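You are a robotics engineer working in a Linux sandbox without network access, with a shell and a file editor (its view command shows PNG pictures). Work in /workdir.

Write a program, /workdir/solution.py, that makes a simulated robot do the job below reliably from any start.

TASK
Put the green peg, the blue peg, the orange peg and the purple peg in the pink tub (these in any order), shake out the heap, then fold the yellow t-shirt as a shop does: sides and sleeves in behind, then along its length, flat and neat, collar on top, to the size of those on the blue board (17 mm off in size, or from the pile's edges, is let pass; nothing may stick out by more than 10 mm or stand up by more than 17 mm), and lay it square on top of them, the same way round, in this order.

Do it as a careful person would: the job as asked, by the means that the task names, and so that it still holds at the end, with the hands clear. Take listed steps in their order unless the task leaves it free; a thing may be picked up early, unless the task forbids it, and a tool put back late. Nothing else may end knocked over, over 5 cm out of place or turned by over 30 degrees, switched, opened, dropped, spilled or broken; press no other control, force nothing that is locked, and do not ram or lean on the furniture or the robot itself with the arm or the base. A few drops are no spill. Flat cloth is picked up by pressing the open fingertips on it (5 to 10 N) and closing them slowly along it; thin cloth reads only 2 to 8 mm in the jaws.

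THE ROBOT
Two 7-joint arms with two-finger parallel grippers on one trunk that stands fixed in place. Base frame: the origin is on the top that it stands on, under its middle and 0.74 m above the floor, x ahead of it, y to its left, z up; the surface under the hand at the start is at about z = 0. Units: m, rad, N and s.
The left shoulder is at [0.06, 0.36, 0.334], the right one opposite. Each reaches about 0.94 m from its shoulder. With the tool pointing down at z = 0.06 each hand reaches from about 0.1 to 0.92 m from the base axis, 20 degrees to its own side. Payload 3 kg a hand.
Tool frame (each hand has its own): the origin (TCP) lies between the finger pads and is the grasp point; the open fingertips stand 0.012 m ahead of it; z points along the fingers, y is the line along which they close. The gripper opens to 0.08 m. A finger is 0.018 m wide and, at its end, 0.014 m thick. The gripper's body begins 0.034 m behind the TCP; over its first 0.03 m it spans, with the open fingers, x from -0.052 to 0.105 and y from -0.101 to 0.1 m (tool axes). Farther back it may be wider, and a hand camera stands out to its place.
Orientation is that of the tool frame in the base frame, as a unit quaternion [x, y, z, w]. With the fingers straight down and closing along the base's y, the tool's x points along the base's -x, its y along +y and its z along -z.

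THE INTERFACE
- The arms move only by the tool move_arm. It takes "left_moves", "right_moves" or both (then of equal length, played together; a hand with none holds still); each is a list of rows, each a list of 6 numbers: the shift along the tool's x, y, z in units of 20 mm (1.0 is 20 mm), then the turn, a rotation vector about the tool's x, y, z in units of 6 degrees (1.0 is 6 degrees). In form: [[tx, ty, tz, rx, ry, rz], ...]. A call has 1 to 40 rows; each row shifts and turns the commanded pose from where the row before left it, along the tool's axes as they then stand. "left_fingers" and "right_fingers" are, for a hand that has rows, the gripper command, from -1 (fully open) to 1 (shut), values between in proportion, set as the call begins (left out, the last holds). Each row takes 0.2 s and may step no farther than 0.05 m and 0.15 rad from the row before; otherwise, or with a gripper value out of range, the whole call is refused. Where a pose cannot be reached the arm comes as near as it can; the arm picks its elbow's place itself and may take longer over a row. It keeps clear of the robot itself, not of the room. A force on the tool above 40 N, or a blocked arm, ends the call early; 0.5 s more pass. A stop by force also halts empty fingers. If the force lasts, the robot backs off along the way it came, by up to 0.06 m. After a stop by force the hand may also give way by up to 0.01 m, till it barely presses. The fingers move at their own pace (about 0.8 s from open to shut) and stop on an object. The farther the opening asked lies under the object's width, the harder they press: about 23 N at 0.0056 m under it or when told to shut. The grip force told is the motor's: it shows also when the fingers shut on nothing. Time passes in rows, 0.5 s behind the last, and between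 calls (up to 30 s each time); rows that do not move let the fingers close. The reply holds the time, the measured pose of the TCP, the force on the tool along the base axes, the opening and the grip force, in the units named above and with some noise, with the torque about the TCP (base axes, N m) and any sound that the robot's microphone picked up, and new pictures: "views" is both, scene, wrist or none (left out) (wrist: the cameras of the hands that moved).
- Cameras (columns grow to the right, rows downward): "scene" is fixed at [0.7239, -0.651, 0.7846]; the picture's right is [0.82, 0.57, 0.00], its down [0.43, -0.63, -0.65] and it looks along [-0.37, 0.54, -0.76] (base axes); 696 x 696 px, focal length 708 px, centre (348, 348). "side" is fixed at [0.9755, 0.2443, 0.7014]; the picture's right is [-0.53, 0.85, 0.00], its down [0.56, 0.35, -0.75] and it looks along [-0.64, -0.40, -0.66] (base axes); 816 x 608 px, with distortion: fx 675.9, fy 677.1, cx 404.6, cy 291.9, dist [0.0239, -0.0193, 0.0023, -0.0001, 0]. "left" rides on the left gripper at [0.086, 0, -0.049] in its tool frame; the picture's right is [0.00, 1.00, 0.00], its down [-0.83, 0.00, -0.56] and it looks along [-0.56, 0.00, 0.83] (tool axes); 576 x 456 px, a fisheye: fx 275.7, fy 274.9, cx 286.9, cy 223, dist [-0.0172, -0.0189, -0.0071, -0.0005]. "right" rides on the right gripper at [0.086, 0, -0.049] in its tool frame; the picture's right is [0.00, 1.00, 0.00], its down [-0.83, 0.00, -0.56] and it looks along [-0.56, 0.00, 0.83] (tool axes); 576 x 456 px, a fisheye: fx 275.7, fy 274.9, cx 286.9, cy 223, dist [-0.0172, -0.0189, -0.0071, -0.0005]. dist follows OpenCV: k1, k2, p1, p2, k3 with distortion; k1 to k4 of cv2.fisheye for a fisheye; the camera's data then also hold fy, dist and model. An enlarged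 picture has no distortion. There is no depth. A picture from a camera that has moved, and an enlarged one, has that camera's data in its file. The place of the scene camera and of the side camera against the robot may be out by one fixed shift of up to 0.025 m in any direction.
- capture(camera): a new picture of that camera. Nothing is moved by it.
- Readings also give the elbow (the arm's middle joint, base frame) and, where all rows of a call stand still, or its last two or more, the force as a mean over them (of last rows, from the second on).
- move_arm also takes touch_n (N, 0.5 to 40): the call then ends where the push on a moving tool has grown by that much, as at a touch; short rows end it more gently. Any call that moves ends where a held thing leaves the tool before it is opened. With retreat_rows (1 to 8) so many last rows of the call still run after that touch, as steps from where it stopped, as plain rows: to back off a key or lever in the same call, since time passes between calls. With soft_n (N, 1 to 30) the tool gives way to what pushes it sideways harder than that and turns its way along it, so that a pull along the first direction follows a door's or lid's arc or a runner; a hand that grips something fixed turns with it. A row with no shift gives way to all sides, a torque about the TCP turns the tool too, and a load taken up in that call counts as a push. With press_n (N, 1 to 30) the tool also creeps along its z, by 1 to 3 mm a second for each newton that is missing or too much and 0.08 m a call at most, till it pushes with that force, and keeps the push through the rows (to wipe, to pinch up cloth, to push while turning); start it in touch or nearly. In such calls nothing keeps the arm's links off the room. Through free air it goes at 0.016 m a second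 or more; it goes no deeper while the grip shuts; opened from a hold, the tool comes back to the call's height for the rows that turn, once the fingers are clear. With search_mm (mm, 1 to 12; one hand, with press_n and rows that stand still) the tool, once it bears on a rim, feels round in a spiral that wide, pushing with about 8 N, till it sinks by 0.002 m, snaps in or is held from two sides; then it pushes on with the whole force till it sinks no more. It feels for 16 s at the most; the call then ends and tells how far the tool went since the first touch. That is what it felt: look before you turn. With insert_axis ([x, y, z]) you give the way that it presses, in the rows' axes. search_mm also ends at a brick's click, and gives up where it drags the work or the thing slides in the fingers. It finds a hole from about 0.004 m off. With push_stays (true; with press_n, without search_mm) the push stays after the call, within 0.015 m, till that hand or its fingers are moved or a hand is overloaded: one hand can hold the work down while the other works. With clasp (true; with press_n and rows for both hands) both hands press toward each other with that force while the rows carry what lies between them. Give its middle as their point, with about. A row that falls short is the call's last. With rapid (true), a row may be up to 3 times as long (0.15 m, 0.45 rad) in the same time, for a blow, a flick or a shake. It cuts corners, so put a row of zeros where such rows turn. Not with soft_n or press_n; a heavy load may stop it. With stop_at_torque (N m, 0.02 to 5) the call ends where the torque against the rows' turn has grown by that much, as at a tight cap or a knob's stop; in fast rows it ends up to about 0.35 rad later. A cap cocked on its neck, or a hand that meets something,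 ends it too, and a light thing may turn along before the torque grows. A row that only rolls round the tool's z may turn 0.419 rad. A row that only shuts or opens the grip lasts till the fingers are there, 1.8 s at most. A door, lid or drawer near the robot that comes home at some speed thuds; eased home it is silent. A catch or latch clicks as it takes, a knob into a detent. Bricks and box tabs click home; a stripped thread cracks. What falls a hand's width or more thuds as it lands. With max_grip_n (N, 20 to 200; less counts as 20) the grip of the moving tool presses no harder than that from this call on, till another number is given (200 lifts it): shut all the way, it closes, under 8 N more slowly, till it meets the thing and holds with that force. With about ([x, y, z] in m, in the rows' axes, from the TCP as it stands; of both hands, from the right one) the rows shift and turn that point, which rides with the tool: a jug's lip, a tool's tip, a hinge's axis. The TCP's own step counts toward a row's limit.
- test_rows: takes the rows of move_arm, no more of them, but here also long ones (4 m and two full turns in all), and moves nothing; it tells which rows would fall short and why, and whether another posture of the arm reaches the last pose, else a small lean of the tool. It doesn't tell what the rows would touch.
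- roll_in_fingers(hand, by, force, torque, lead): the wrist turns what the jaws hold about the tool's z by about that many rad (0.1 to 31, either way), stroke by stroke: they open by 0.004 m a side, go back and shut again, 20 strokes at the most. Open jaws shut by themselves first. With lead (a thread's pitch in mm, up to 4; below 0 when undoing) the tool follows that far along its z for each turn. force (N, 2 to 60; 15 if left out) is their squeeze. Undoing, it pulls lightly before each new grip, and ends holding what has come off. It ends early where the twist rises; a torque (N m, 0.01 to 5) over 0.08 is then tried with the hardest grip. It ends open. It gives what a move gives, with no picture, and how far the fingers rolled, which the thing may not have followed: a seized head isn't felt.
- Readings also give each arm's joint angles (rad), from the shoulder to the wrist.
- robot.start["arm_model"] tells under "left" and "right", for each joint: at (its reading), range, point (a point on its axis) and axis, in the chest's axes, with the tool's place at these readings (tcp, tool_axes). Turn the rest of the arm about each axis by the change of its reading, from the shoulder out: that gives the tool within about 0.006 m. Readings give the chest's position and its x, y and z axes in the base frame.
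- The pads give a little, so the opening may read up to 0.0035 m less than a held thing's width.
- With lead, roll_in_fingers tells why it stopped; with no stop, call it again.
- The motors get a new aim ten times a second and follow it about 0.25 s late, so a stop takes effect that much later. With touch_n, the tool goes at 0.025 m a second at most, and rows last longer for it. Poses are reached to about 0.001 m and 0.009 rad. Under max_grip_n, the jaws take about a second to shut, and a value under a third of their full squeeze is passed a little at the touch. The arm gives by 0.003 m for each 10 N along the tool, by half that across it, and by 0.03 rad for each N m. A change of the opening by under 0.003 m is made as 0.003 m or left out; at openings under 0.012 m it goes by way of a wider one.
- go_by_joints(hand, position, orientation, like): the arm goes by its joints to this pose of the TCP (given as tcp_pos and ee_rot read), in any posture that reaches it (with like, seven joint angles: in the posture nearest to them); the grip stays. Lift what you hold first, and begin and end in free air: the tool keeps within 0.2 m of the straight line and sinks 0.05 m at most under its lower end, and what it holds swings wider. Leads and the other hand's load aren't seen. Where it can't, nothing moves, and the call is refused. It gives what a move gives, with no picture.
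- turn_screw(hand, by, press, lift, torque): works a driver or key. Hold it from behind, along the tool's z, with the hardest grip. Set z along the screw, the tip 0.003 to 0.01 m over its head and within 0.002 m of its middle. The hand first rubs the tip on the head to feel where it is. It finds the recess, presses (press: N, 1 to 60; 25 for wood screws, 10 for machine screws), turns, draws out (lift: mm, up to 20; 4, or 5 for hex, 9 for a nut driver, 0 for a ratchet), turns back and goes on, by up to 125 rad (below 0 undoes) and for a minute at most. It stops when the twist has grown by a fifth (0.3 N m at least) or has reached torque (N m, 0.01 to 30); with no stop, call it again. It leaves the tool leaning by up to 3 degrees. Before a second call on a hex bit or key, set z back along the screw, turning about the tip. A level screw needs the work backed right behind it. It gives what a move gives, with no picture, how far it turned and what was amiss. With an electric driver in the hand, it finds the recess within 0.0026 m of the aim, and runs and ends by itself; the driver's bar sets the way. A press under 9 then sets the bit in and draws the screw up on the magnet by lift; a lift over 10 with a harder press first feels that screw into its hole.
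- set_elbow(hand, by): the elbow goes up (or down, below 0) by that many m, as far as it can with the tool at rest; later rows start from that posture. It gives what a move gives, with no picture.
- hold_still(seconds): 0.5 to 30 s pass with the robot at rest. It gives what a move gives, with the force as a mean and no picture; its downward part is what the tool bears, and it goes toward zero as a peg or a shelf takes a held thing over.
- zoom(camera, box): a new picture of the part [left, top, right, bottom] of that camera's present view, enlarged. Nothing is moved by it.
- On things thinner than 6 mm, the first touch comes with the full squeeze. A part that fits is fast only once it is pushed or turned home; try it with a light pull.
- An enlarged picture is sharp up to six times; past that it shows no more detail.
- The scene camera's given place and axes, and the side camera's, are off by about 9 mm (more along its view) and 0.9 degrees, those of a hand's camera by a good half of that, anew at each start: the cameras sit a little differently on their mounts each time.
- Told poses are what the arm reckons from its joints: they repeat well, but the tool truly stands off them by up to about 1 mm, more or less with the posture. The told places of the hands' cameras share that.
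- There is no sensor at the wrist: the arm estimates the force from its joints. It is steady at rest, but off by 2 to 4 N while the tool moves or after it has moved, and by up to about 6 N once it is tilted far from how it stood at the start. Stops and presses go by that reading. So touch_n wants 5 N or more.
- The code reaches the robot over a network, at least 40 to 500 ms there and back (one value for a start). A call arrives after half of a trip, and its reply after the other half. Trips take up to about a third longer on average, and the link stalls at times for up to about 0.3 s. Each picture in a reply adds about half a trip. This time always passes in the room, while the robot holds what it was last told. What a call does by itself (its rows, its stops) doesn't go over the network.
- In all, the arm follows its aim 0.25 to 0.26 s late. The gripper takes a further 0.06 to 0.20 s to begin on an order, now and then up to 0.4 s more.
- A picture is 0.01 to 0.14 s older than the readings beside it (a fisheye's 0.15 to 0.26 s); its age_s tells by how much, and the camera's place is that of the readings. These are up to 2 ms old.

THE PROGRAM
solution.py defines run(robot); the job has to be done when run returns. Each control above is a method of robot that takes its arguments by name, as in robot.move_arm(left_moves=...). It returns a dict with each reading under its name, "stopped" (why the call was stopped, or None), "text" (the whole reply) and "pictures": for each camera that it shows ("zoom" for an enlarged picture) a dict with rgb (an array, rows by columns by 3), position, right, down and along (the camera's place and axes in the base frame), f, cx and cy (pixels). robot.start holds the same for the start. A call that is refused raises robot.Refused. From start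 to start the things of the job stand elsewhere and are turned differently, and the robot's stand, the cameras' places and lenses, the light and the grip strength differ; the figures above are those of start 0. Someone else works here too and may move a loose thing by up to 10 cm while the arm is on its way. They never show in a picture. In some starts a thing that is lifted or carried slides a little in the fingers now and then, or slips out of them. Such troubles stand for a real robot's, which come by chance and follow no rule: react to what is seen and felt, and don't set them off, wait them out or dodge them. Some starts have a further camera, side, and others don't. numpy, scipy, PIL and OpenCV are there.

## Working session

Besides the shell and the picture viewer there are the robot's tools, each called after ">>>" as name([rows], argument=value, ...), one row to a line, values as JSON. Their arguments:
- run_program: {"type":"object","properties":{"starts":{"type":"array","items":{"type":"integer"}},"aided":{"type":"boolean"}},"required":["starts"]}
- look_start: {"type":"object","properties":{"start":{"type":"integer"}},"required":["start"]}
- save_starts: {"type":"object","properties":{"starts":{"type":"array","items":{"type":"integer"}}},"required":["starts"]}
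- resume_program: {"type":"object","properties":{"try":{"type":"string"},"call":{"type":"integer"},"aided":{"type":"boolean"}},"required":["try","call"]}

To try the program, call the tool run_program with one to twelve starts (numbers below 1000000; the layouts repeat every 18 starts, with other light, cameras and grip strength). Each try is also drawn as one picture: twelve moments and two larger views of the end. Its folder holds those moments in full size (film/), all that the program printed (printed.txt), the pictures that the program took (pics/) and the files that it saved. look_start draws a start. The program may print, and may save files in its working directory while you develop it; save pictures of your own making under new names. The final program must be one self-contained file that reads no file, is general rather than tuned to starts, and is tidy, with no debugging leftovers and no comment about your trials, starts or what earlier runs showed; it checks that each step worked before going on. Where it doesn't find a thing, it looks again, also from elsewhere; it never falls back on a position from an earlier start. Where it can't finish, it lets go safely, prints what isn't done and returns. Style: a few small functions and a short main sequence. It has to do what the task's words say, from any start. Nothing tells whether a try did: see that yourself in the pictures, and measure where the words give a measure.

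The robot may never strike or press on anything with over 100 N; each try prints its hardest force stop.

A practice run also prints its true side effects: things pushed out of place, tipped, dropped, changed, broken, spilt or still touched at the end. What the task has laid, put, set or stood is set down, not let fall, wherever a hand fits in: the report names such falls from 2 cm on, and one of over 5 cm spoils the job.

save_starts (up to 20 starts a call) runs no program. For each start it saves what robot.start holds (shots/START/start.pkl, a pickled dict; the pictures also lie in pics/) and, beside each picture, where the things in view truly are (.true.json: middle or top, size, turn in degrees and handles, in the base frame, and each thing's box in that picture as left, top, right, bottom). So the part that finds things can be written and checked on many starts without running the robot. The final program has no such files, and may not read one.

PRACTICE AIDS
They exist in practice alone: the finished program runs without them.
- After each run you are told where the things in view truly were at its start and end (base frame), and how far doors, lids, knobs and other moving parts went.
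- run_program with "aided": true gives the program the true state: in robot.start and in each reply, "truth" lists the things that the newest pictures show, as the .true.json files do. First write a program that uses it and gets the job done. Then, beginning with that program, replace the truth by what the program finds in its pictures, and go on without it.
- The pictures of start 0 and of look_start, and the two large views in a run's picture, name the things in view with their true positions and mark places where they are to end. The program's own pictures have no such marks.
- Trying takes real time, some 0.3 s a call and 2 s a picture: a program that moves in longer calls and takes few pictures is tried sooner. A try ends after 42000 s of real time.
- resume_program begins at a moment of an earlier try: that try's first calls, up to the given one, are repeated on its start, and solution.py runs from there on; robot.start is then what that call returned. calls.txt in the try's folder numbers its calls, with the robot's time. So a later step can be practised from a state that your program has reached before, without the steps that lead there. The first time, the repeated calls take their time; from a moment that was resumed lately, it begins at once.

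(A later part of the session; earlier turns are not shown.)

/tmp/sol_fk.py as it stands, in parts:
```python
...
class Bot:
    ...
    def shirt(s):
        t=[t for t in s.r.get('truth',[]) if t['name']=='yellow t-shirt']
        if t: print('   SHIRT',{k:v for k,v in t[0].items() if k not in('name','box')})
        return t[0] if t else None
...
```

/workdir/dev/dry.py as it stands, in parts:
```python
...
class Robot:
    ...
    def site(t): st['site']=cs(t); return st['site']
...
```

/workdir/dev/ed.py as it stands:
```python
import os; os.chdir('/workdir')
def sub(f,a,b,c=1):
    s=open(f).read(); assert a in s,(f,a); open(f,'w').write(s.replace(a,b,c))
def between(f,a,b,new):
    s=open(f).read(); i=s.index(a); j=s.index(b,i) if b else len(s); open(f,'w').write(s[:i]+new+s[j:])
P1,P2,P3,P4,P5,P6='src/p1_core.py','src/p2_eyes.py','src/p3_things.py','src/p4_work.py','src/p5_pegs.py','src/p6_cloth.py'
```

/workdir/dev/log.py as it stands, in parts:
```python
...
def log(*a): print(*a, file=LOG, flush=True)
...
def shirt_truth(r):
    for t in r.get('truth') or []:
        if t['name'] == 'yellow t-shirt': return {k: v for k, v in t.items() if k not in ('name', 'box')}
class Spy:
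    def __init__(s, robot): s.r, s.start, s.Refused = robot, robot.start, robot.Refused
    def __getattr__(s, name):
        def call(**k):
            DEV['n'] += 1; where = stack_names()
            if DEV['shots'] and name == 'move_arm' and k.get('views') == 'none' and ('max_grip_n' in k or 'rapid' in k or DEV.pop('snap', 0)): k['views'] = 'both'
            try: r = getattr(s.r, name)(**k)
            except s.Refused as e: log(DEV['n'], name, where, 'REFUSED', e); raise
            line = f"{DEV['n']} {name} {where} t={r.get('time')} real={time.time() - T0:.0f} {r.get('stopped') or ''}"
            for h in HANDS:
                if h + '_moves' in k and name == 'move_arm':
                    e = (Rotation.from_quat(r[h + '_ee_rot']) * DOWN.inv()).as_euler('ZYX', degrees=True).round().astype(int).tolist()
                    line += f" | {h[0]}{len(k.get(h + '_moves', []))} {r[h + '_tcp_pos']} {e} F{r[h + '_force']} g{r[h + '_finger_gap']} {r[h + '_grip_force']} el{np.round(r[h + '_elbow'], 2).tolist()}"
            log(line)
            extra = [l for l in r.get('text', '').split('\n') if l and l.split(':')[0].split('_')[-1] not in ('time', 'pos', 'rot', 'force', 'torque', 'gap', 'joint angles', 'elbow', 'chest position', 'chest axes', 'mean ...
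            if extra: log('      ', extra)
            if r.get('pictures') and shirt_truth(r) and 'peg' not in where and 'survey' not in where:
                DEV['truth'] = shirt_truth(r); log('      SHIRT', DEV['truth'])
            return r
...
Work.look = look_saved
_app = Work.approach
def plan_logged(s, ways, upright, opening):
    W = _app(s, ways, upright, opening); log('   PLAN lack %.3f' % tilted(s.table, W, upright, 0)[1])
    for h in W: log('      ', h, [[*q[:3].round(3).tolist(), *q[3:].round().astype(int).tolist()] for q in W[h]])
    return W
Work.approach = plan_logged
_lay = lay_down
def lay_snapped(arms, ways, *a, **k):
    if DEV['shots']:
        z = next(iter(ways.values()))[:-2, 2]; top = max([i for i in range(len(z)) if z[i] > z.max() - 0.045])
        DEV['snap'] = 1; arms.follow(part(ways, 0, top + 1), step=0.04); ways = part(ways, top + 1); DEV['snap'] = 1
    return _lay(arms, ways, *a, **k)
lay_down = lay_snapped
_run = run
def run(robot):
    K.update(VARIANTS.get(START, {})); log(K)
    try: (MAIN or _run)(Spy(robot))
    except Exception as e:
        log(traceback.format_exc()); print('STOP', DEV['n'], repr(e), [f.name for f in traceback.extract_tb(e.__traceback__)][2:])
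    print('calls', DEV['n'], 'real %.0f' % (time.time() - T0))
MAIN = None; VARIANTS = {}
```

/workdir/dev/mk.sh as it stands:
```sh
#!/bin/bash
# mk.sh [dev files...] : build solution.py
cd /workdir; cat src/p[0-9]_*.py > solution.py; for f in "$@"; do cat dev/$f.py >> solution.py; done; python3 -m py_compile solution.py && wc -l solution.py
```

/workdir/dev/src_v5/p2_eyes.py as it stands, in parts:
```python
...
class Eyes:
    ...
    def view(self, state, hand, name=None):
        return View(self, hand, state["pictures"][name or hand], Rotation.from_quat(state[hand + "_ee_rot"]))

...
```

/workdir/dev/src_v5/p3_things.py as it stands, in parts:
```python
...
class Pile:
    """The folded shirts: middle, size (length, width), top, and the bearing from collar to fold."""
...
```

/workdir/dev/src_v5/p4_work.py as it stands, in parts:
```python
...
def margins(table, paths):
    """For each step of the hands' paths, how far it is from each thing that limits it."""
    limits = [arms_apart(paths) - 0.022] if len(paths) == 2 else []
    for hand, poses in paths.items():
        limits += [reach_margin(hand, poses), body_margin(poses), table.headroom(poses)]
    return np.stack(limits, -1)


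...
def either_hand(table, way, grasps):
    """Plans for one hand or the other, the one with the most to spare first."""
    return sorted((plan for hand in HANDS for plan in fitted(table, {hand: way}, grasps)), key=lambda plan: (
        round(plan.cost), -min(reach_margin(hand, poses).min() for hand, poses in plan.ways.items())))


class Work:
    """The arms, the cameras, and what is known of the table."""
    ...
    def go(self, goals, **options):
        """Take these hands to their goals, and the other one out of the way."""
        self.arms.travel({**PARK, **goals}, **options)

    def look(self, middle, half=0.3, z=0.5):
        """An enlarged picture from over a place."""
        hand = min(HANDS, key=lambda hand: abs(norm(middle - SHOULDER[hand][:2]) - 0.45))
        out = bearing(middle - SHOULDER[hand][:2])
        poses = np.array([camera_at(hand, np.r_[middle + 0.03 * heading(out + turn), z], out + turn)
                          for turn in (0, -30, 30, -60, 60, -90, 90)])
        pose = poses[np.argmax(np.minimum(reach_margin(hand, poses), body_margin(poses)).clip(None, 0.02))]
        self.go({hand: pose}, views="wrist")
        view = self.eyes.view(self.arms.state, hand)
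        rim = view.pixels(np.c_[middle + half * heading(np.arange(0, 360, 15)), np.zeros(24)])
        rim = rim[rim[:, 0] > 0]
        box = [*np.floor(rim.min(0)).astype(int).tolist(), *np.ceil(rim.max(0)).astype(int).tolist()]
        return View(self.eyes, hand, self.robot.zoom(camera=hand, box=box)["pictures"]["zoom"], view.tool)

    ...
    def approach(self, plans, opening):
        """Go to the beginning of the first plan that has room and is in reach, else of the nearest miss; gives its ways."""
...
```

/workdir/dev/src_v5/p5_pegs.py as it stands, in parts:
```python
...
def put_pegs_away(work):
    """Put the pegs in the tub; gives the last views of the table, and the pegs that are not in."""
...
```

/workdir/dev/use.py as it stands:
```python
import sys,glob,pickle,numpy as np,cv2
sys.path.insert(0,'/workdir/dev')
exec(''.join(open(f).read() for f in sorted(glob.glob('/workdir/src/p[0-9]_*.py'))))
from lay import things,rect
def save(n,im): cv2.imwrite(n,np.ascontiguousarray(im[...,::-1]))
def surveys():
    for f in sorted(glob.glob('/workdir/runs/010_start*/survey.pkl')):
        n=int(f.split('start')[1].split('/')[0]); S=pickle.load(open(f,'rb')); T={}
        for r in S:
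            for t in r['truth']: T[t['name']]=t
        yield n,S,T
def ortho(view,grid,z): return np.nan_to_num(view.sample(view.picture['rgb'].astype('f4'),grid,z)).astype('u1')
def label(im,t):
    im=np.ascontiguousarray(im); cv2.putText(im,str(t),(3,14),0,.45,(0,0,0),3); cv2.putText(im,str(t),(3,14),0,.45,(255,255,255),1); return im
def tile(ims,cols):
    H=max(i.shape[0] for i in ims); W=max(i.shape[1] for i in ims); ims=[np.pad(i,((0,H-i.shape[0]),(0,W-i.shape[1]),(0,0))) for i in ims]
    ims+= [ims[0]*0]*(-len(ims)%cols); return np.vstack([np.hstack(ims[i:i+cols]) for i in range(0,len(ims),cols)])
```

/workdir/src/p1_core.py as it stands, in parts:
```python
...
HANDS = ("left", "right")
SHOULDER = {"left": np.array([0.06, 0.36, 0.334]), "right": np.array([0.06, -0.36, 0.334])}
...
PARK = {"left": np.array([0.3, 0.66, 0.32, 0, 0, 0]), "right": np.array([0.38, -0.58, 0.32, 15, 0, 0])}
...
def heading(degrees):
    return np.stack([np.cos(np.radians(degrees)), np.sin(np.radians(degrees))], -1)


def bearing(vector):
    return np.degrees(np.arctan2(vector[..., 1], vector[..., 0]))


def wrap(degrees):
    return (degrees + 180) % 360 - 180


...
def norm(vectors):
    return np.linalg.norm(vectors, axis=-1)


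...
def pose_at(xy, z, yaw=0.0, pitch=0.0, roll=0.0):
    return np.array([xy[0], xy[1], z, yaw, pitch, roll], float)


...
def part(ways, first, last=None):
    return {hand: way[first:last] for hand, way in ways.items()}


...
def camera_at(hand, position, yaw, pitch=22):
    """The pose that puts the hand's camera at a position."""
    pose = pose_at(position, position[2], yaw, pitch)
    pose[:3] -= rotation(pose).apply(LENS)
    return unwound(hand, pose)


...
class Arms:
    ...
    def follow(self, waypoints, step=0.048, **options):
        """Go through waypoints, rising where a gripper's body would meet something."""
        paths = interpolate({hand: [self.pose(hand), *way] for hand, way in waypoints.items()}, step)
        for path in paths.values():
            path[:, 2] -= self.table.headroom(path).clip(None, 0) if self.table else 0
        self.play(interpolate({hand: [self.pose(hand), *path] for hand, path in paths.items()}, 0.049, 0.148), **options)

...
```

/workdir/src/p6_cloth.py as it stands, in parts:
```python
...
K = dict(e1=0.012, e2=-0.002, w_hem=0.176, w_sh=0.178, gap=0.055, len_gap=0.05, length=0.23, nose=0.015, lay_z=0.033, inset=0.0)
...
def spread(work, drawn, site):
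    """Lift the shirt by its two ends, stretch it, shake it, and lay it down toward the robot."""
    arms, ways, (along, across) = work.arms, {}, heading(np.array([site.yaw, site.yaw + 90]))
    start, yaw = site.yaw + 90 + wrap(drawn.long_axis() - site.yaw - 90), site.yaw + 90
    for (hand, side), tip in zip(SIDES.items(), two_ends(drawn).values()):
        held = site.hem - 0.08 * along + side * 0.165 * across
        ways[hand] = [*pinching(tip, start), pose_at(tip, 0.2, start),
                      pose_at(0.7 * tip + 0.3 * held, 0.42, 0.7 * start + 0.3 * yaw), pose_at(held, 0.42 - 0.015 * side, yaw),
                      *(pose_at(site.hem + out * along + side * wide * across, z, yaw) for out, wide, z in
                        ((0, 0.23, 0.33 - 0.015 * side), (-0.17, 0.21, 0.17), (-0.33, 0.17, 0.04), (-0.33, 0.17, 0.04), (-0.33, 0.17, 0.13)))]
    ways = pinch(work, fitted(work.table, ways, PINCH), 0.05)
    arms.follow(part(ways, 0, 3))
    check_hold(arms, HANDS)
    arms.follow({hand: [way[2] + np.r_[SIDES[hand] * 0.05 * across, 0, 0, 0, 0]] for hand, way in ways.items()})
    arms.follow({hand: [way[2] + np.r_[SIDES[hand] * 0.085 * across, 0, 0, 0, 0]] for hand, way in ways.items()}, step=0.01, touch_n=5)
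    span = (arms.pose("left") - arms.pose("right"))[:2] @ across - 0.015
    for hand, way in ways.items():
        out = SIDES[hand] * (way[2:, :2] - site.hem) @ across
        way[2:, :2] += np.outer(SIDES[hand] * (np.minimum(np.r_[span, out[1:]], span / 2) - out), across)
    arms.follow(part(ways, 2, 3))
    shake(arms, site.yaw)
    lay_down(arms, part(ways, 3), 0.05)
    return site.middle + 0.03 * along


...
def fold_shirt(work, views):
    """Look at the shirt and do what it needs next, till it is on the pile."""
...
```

```bash
cd /workdir && PYTHONPATH=dev python3 - <<'E'
from ed import *
between(P4,'''        hand = min(HANDS, key=lambda hand: abs(norm(middle''','''        view = self.eyes.view(self.arms.state, hand)
        rim''','''        stands = [(hand, camera_at(hand, np.r_[middle + 0.03 * heading(yaw), z], yaw))
                  for hand in sorted(HANDS, key=lambda hand: abs(norm(middle - SHOULDER[hand][:2]) - 0.45))
                  for yaw in bearing(middle - SHOULDER[hand][:2]) + np.array([0, -30, 30, -60, 60, -90, 90])]
        hand, pose = max(stands, key=lambda stand: margins(self.table, {
            hand: pose[None] for hand, pose in [*PARK.items(), stand]}).min().clip(None, 0.02))
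        self.go({hand: pose}, views="wrist")
''')
sub(P6,'held = site.hem - 0.08 * along','held = site.hem - 0.13 * along')
L='dev/log.py'
between(L,'_app = Work.approach','_run = run','''_app = Work.approach
def plan_logged(s, plans, opening):
    seen = []; t = time.process_time()
    def gen():
        for p in plans: seen.append(p); yield p
    W = _app(s, gen(), opening); p = [p for p in seen if p.ways is W][0]
    log('   PLAN #%d lack %.3f cost %.0f cpu %.1f' % (len(seen), p.lack, p.cost, time.process_time() - t))
    for h in W: log('      ', h, [[*q[:3].round(3).tolist(), *q[3:].round().astype(int).tolist()] for q in W[h]])
    return W
Work.approach = plan_logged
_next = next_step
def next_step(shirt, site, *a):
    step = _next(shirt, site, *a); log('   NEXT', step.__name__, 'yaw %.1f len %.3f' % (shirt.yaw, np.ptp(shirt.along)), 'middle', shirt.middle.round(3), 'front', shirt.front_up, site); return step
_pile = Pile.__init__
def pile_logged(s, *a):
    _pile(s, *a); log('   PILE', s.middle.round(4), s.size.round(4), round(float(s.yaw), 1), 'TRUE', DEV.get('pile'))
Pile.__init__ = pile_logged
_lay = lay_down
def lay_down(arms, ways, *a, **k):
    if DEV['shots'] and 'stack' in [f.name for f in traceback.extract_stack()]:
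        DEV['snap'] = 1; arms.follow(part(ways, 0, 1), step=0.04); ways = part(ways, 1); DEV['snap'] = 1
    return _lay(arms, ways, *a, **k)
''')
sub(L,"""            if r.get('pictures') and shirt_truth""","""            for t in r.get('truth') or []:
                if t['name'].startswith('folded') and t['centre'][2] > 0.03: DEV['pile'] = (t['centre'], t['yaw'])
                if 'centre' in t and 'yellow t' not in t['name']:
                    was = DEV.setdefault('at', {}).setdefault(t['name'], t['centre'])
                    if norm(np.subtract(was, t['centre'])) > 0.003: log('      MOVED', t['name'], was, t['centre'], t.get('yaw'), t.get('tilt')); DEV['at'][t['name']] = t['centre']
            if r.get('pictures') and shirt_truth""")
sub(L,"and ('max_grip_n' in k or 'rapid' in k or DEV.pop('snap', 0))","and ('max_grip_n' in k and ('stack' in where or 'fold_' in where.replace('fold_shirt', '')) or DEV.pop('snap', 0))")
E
cat > dev/x5.py <<'E'
VARIANTS = {180: dict(), 182: dict(gap=0.04, len_gap=0.035, e1=0.018, e2=0.004, w_hem=0.172, w_sh=0.174),
            183: dict(len_gap=0.04, lay_z=0.037), 184: dict(e1=0.025, e2=0.01, w_hem=0.166, w_sh=0.168, len_gap=0.035, lay_z=0.03),
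            189: dict(gap=0.03, len_gap=0.028, e1=0.014, e2=0.002, w_hem=0.174, w_sh=0.176), 191: dict(gap=0.045, len_gap=0.045)}
def MAIN(robot):
    work = Work(robot); views, left_out = put_pegs_away(work); log('LEFT OUT', left_out)
    K['rounds'] = 7
    if fold_shirt(work, views) is None: return
    pile, arms = work.pile, work.arms; axes = heading(np.array([pile.yaw, pile.yaw + 90]))
    def sideways():
        for turn in (180, 270):
            yaw = pile.yaw + turn
            plans = either_hand(work.table, [pose_at(pile.middle - 0.17 * heading(yaw), 0.17, yaw, -15)] * 2, {})
            plans = [p for p in plans if abs(wrap(next(iter(p.ways.values()))[0][3] - yaw)) < 60 and p.lack < 0.002]
            if plans:
                with suppress(Trouble): work.go({h: w[0] for h, w in plans[0].ways.items()}, views='wrist')
    sideways()
    for along in (0.085, -0.06):
        way = []
        for across in (-0.028, 0.028):
            way += [pose_at(pile.middle + np.array([along, across]) @ axes, pile.top + z, pile.yaw) for z in (0.08, 0.032, 0.08)]
        ways = work.approach(either_hand(work.table, way, {1: 20, 4: 20}), 0.08)
        arms.follow(ways, step=0.02)
        work.look(pile.middle, 0.2, 0.42)
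    sideways(); work.go({})
E
dev/mk.sh; (cd dev; timeout 500 python3 dry.py 0 5 > o1.txt 2>&1 & timeout 500 python3 dry.py p > o2.txt 2>&1; wait; cat o1.txt o2.txt)
```

```text
1136 solution.py
0 
   stack #1 lack 0.000 cost 2 t 3.9 {'l': [(-40, -18, 0), (-40, -18, 0), (-52, 29, -50), (-46, 17, -47)], 'r': [(140, -18, 0), (140, -18, 0), (129, -29, -13), (134, -23, -9)]}
   calls 47 time 155
5 
Looking again: there is no room for the hands.
   calls 44 time 141
0 [('r', [156.0, 0.0, 0.0], [0.0, 0.0]), ('r', [135.0, 0.0, 0.0], [0.0, 0.0]), ('r', [147.0, 0.0, 0.0], [0.0, 0.0]), ('r', [97.0, 0.0, 0.0], [0.0, 0.0])]
1 [('r', [137.0, 4.0, 0.0], [0.0, 0.0]), ('r', [73.0, 0.0, 0.0], [0.0, 0.0]), ('r', [-27.0, 0.0, 0.0], [0.0, 0.0]), ('r', [-29.0, 0.0, 0.0], [0.0, 0.0])]
2 [('r', [110.0, 0.0, 0.0], [0.0, 0.0]), ('r', [-14.0, 0.0, 0.0], [0.0, 0.0]), ('r', [156.0, 0.0, 0.0], [0.0, 0.0]), ('r', [110.0, 0.0, 0.0], [0.0, 0.0])]
3 [('r', [-35.0, 0.0, 0.0], [0.0, 0.0]), ('r', [-28.0, 0.0, 0.0], [0.0, 0.0]), ('r', [28.0, 0.0, 0.0], [0.0, 0.0]), ('r', [148.0, 11.0, 1.0], [0.0, 0.0])]
4 [('r', [158.0, 8.0, 0.0], [0.0, 0.0]), ('r', [123.0, 0.0, 0.0], [0.0, 0.0]), ('r', [133.0, 0.0, 0.0], [0.0, 0.0]), ('r', [-33.0, 0.0, 0.0], [0.0, 0.0])]
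5 [('l', [-187.0, -7.0, 11.0], [-0.0, 0.0]), ('l', [-100.0, 0.0, 0.0], [0.0, 0.0]), ('l', [-66.0, 0.0, 0.0], [0.0, 0.0]), ('l', [-89.0, 0.0, 0.0], [0.0, 0.0])]
6 [('r', [-47.0, 0.0, 0.0], [0.0, 0.0]), ('r', [-41.0, 0.0, 0.0], [0.0, 0.0]), ('r', [122.0, 0.0, 0.0], [0.0, 0.0]), ('r', [88.0, 0.0, 0.0], [0.0, 0.0])]
7 [('r', [126.0, 0.0, 0.0], [0.0, 0.0]), ('r', [122.0, 0.0, 0.0], [0.0, 0.0]), ('r', [127.0, 0.0, 0.0], [0.0, 0.0]), ('r', [62.0, 0.0, 0.0], [0.0, 0.0])]
8 [('r', [161.0, 0.0, 0.0], [0.0, 0.0]), ('r', [154.0, 0.0, 0.0], [0.0, 0.0]), ('r', [-19.0, 6.0, -0.0], [0.0, -0.0]), ('r', [-3.0, 0.0, 0.0], [0.0, 0.0])]
9 [('r', [130.0, 11.0, 0.0], [0.0, 0.0]), ('r', [-9.0, 0.0, 0.0], [0.0, 0.0]), ('r', [146.0, 0.0, 0.0], [0.0, 0.0]), ('r', [51.0, -7.0, -7.0], [-0.0, -0.0])]
11 [('r', [134.0, 8.0, 1.0], [0.0, 0.0]), ('r', [23.0, 0.0, 0.0], [0.0, 0.0]), ('r', [18.0, 0.0, 0.0], [0.0, 0.0]), ('r', [113.0, 8.0, -0.0], [0.0, -0.0])]
12 [('r', [130.0, 11.0, 0.0], [0.0, 0.0]), ('r', [133.0, 0.0, 0.0], [0.0, 0.0]), ('r', [117.0, 0.0, 0.0], [0.0, 0.0]), ('r', [-30.0, 0.0, 0.0], [0.0, 0.0])]
```

```bash
cd /workdir && dev/mk.sh log x5
```

```text
1232 solution.py
```

>>> run_program(starts=[180,182,183,184,189,191], aided=true)

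```text
start 180: the program did not end by itself; ended at 3031 s after 3109 calls; force stops 0; side effects: ts shirt is still touched; picture: runs/018_start180/film.png
truly, at the start (base frame, m): green peg middle [0.622, 0.008, 0.009], turned 157.0 degrees; tub top [0.553, -0.319, 0.004], turned 114.0 degrees; blue peg middle [0.556, 0.096, 0.009], turned 135.0 degrees; orange peg middle [0.479, 0.177, 0.009], turned 149.0 degrees; purple peg middle [0.545, -0.037, 0.009], turned -84.0 degrees; yellow t-shirt middle [0.464, -0.528, 0.032], its own corners (two of the hem, then the upper outer ends) [[0.522, -0.473, 0.001], [0.471, -0.526, 0.001], [0.362, -0.484, 0.001], [0.555, -0.551, 0.001]], the middle of its top edge [0.385, -0.565, 0.005], 21% lying open; pink tub middle [0.553, -0.319, 0.028], turned 114.0 degrees; washing basin middle [0.765, -0.215, 0.03], turned 133.0 degrees; folded white t-shirt middle [0.262, 0.258, 0.039], turned 135.0 degrees; folded red t-shirt middle [0.264, 0.258, 0.018], turned 132.0 degrees; laundry board middle [0.266, 0.258, 0.004], turned 133.0 degrees
truly, at the end (base frame, m): green peg middle [0.532, -0.315, 0.013], turned 68.0 degrees; tub top [0.553, -0.319, 0.004], turned 114.0 degrees; blue peg middle [0.562, -0.333, 0.013], turned 69.0 degrees; orange peg middle [0.545, -0.339, 0.03], turned 158.0 degrees; purple peg middle [0.555, -0.303, 0.03], turned -22.0 degrees; yellow t-shirt middle [0.391, -0.06, 0.004], its own corners (two of the hem, then the upper outer ends) [[0.663, -0.017, 0.005], [0.438, 0.196, 0.002], [0.16, 0.018, 0.006], [0.432, -0.258, 0.001]], the middle of its top edge [0.249, -0.2, 0.002], 95% lying open; folded red t-shirt middle [0.264, 0.258, 0.018], turned 132.0 degrees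; laundry board middle [0.266, 0.258, 0.004], turned 133.0 degrees; folded white t-shirt middle [0.262, 0.258, 0.039], turned 135.0 degrees; pink tub middle [0.553, -0.319, 0.028], turned 114.0 degrees

start 182: the program ran to its end; ended at 441 s after 146 calls; force stops 0; side effects: ts shirt is still touched; picture: runs/018_start182/film.png
truly, at the start (base frame, m): green peg middle [0.625, 0.03, 0.009], turned 109.0 degrees; tub top [0.584, -0.331, 0.004], turned 142.0 degrees; blue peg middle [0.423, -0.004, 0.009], turned -14.0 degrees; orange peg middle [0.475, 0.162, 0.009], turned 157.0 degrees; purple peg middle [0.534, -0.005, 0.009], turned 109.0 degrees; yellow t-shirt middle [0.521, -0.531, 0.032], its own corners (two of the hem, then the upper outer ends) [[0.567, -0.466, 0.001], [0.527, -0.528, 0.001], [0.412, -0.508, 0.001], [0.615, -0.536, 0.001]], the middle of its top edge [0.45, -0.583, 0.005], 20% lying open; pink tub middle [0.584, -0.331, 0.028], turned 142.0 degrees
truly, at the end (base frame, m): green peg middle [0.566, -0.334, 0.013], turned 98.0 degrees; tub top [0.584, -0.331, 0.004], turned 142.0 degrees; blue peg middle [0.6, -0.326, 0.013], turned -84.0 degrees; orange peg middle [0.589, -0.349, 0.03], turned -172.0 degrees; purple peg middle [0.585, -0.316, 0.03], turned -173.0 degrees; yellow t-shirt middle [0.234, 0.216, 0.059], its own corners (two of the hem, then the upper outer ends) [[0.207, 0.13, 0.055], [0.121, 0.244, 0.011], [0.129, 0.238, 0.062], [0.182, 0.195, 0.06]], the middle of its top edge [0.165, 0.114, 0.051], 35% lying open; pink tub middle [0.584, -0.331, 0.028], turned 142.0 degrees
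Looking again: the cloth isn't in the fingers.
calls 146 real 4546

start 183: the program ran to its end; ended at 333 s after 117 calls; force stops 1, the hardest at 53 N; side effects: ts shirt is still touched; picture: runs/018_start183/film.png
truly, at the start (base frame, m): green peg middle [0.543, -0.052, 0.009], turned 146.0 degrees; tub top [0.489, -0.373, 0.004], turned 153.0 degrees; blue peg middle [0.47, 0.006, 0.009], turned 152.0 degrees; orange peg middle [0.388, 0.094, 0.009], turned 28.0 degrees; purple peg middle [0.477, -0.124, 0.009], turned 151.0 degrees; yellow t-shirt middle [0.453, -0.627, 0.032], its own corners (two of the hem, then the upper outer ends) [[0.504, -0.566, 0.001], [0.46, -0.625, 0.001], [0.347, -0.595, 0.001], [0.546, -0.64, 0.001]], the middle of its top edge [0.378, -0.672, 0.005], 21% lying open; pink tub middle [0.489, -0.373, 0.028], turned 153.0 degrees; washing basin middle [0.679, -0.221, 0.03], turned 135.0 degrees
truly, at the end (base frame, m): green peg middle [0.48, -0.355, 0.013], turned -161.0 degrees; tub top [0.489, -0.373, 0.004], turned 153.0 degrees; blue peg middle [0.493, -0.389, 0.013], turned -162.0 degrees; orange peg middle [0.47, -0.379, 0.03], turned 107.0 degrees; purple peg middle [0.506, -0.369, 0.03], turned 108.0 degrees; yellow t-shirt middle [0.11, 0.009, 0.041], its own corners (two of the hem, then the upper outer ends) [[0.131, -0.035, 0.002], [0.193, 0.036, 0.001], [0.05, 0.063, 0.006], [0.132, 0.019, 0.009]], the middle of its top edge [0.102, -0.032, 0.005], 18% lying open; folded white t-shirt middle [0.168, 0.155, 0.039], turned 119.0 degrees; folded red t-shirt middle [0.172, 0.154, 0.018], turned 116.0 degrees; laundry board middle [0.172, 0.154, 0.004], turned 118.0 degrees
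Looking again: a place is out of reach.
Looking again: there is no room for the hands.
calls 117 real 3452

start 184: the program did not end by itself; ended at 10009 s after 11970 calls; force stops 0; side effects: none; picture: runs/018_start184/film.png
truly, at the start (base frame, m): green peg middle [0.561, -0.073, 0.009], turned 160.0 degrees; tub top [0.527, -0.421, 0.004], turned 135.0 degrees; blue peg middle [0.469, 0.011, 0.009], turned 123.0 degrees; orange peg middle [0.413, 0.098, 0.009], turned 134.0 degrees; purple peg middle [0.42, -0.09, 0.009], turned 149.0 degrees; yellow t-shirt middle [0.427, -0.616, 0.032], its own corners (two of the hem, then the upper outer ends) [[0.479, -0.556, 0.001], [0.434, -0.613, 0.001], [0.321, -0.582, 0.001], [0.521, -0.63, 0.001]], the middle of its top edge [0.352, -0.66, 0.005], 21% lying open; pink tub middle [0.527, -0.421, 0.028], turned 135.0 degrees; washing basin middle [0.687, -0.283, 0.03], turned 141.0 degrees
truly, at the end (base frame, m): green peg middle [0.53, -0.398, 0.013], turned 180.0 degrees; tub top [0.527, -0.421, 0.004], turned 135.0 degrees; blue peg middle [0.529, -0.435, 0.013], turned 180.0 degrees; orange peg middle [0.505, -0.416, 0.03], turned 89.0 degrees; purple peg middle [0.542, -0.419, 0.03], turned 90.0 degrees; yellow t-shirt middle [0.384, -0.119, 0.005], its own corners (two of the hem, then the upper outer ends) [[0.656, -0.076, 0.003], [0.435, 0.153, 0.007], [0.169, -0.029, 0.007], [0.446, -0.323, 0.012]], the middle of its top edge [0.241, -0.261, 0.002], 97% lying open; folded white t-shirt middle [0.174, 0.136, 0.039], turned 121.0 degrees; folded red t-shirt middle [0.177, 0.136, 0.018], turned 119.0 degrees; laundry board middle [0.178, 0.135, 0.004], turned 120.0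 degrees; pink tub middle [0.527, -0.421, 0.028], turned 135.0 degrees
truly, parts that move: brown carton back bottom flap turns from 90 (shut) to 0 (open) degrees: 0 at the start, 0 to 0 on the way, 0 at the end; brown carton back wall turns from 90 (shut) to 0 (open) degrees: 178 at the start, 178 to 178 on the way, 178 at the end

start 189: the program did not end by itself; ended at 10115 s after 10336 calls; force stops 0; side effects: none; picture: runs/018_start189/film.png
truly, at the start (base frame, m): green peg middle [0.625, 0.013, 0.009], turned 131.0 degrees; tub top [0.568, -0.315, 0.004], turned 124.0 degrees; blue peg middle [0.534, 0.085, 0.009], turned 171.0 degrees; orange peg middle [0.48, 0.149, 0.009], turned 146.0 degrees; purple peg middle [0.496, -0.135, 0.009], turned 49.0 degrees; yellow t-shirt middle [0.499, -0.551, 0.032], its own corners (two of the hem, then the upper outer ends) [[0.536, -0.481, 0.001], [0.505, -0.548, 0.001], [0.388, -0.543, 0.001], [0.593, -0.544, 0.001]], the middle of its top edge [0.436, -0.612, 0.005], 21% lying open; pink tub middle [0.568, -0.315, 0.028], turned 124.0 degrees; washing basin middle [0.729, -0.18, 0.03], turned 139.0 degrees; folded white t-shirt middle [0.259, 0.276, 0.039], turned 139.0 degrees; folded red t-shirt middle [0.262, 0.273, 0.018], turned 136.0 degrees; laundry board middle [0.263, 0.276, 0.004], turned 137.0 degrees
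truly, at the end (base frame, m): green peg middle [0.545, -0.312, 0.013], turned 79.0 degrees; tub top [0.568, -0.315, 0.004], turned 124.0 degrees; blue peg middle [0.58, -0.305, 0.013], turned -104.0 degrees; orange peg middle [0.565, -0.334, 0.03], turned 167.0 degrees; purple peg middle [0.569, -0.297, 0.03], turned -11.0 degrees; yellow t-shirt middle [0.378, -0.067, 0.005], its own corners (two of the hem, then the upper outer ends) [[0.644, 0.005, 0.004], [0.403, 0.2, 0.006], [0.175, 0.008, 0.007], [0.459, -0.247, 0.007]], the middle of its top edge [0.249, -0.221, 0.002], 94% lying open; folded white t-shirt middle [0.259, 0.276, 0.039], turned 139.0 degrees; folded red t-shirt middle [0.262, 0.273, 0.018], turned 136.0 degrees; laundry board middle [0.263, 0.276, 0.004], turned 137.0 degrees; pink tub middle [0.568, -0.315, 0.028], turned 124.0 degrees

start 191: the program did not end by itself; ended at 10984 s after 10612 calls; force stops 0; side effects: none; picture: runs/018_start191/film.png
truly, at the start (base frame, m): green peg middle [0.618, 0.0, 0.009], turned 135.0 degrees; tub top [0.564, -0.328, 0.004], turned 144.0 degrees; blue peg middle [0.539, 0.123, 0.009], turned 24.0 degrees; orange peg middle [0.481, -0.003, 0.009], turned -164.0 degrees; purple peg middle [0.523, -0.102, 0.009], turned 113.0 degrees; yellow t-shirt middle [0.49, -0.533, 0.032], its own corners (two of the hem, then the upper outer ends) [[0.514, -0.458, 0.001], [0.495, -0.528, 0.001], [0.38, -0.545, 0.001], [0.581, -0.509, 0.001]], the middle of its top edge [0.439, -0.604, 0.005], 21% lying open; pink tub middle [0.564, -0.328, 0.028], turned 144.0 degrees; washing basin middle [0.726, -0.218, 0.03], turned 136.0 degrees; folded white t-shirt middle [0.214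, 0.203, 0.039], turned 161.0 degrees; folded red t-shirt middle [0.216, 0.206, 0.018], turned 158.0 degrees; laundry board middle [0.218, 0.205, 0.004], turned 160.0 degrees
truly, at the end (base frame, m): green peg middle [0.568, -0.302, 0.013], turned -172.0 degrees; tub top [0.564, -0.326, 0.004], turned 144.0 degrees; blue peg middle [0.57, -0.338, 0.013], turned 9.0 degrees; orange peg middle [0.547, -0.321, 0.03], turned -80.0 degrees; purple peg middle [0.584, -0.316, 0.03], turned 99.0 degrees; yellow t-shirt middle [0.399, -0.088, 0.004], its own corners (two of the hem, then the upper outer ends) [[0.662, -0.016, 0.002], [0.425, 0.184, 0.009], [0.17, -0.02, 0.007], [0.464, -0.249, 0.009]], the middle of its top edge [0.27, -0.243, 0.002], 95% lying open; folded white t-shirt middle [0.214, 0.203, 0.039], turned 161.0 degrees; folded red t-shirt middle [0.216, 0.206, 0.018], turned 158.0 degrees; laundry board middle [0.218, 0.205, 0.004], turned 160.0 degrees; pink tub middle [0.564, -0.326, 0.028], turned 144.0 degrees
```

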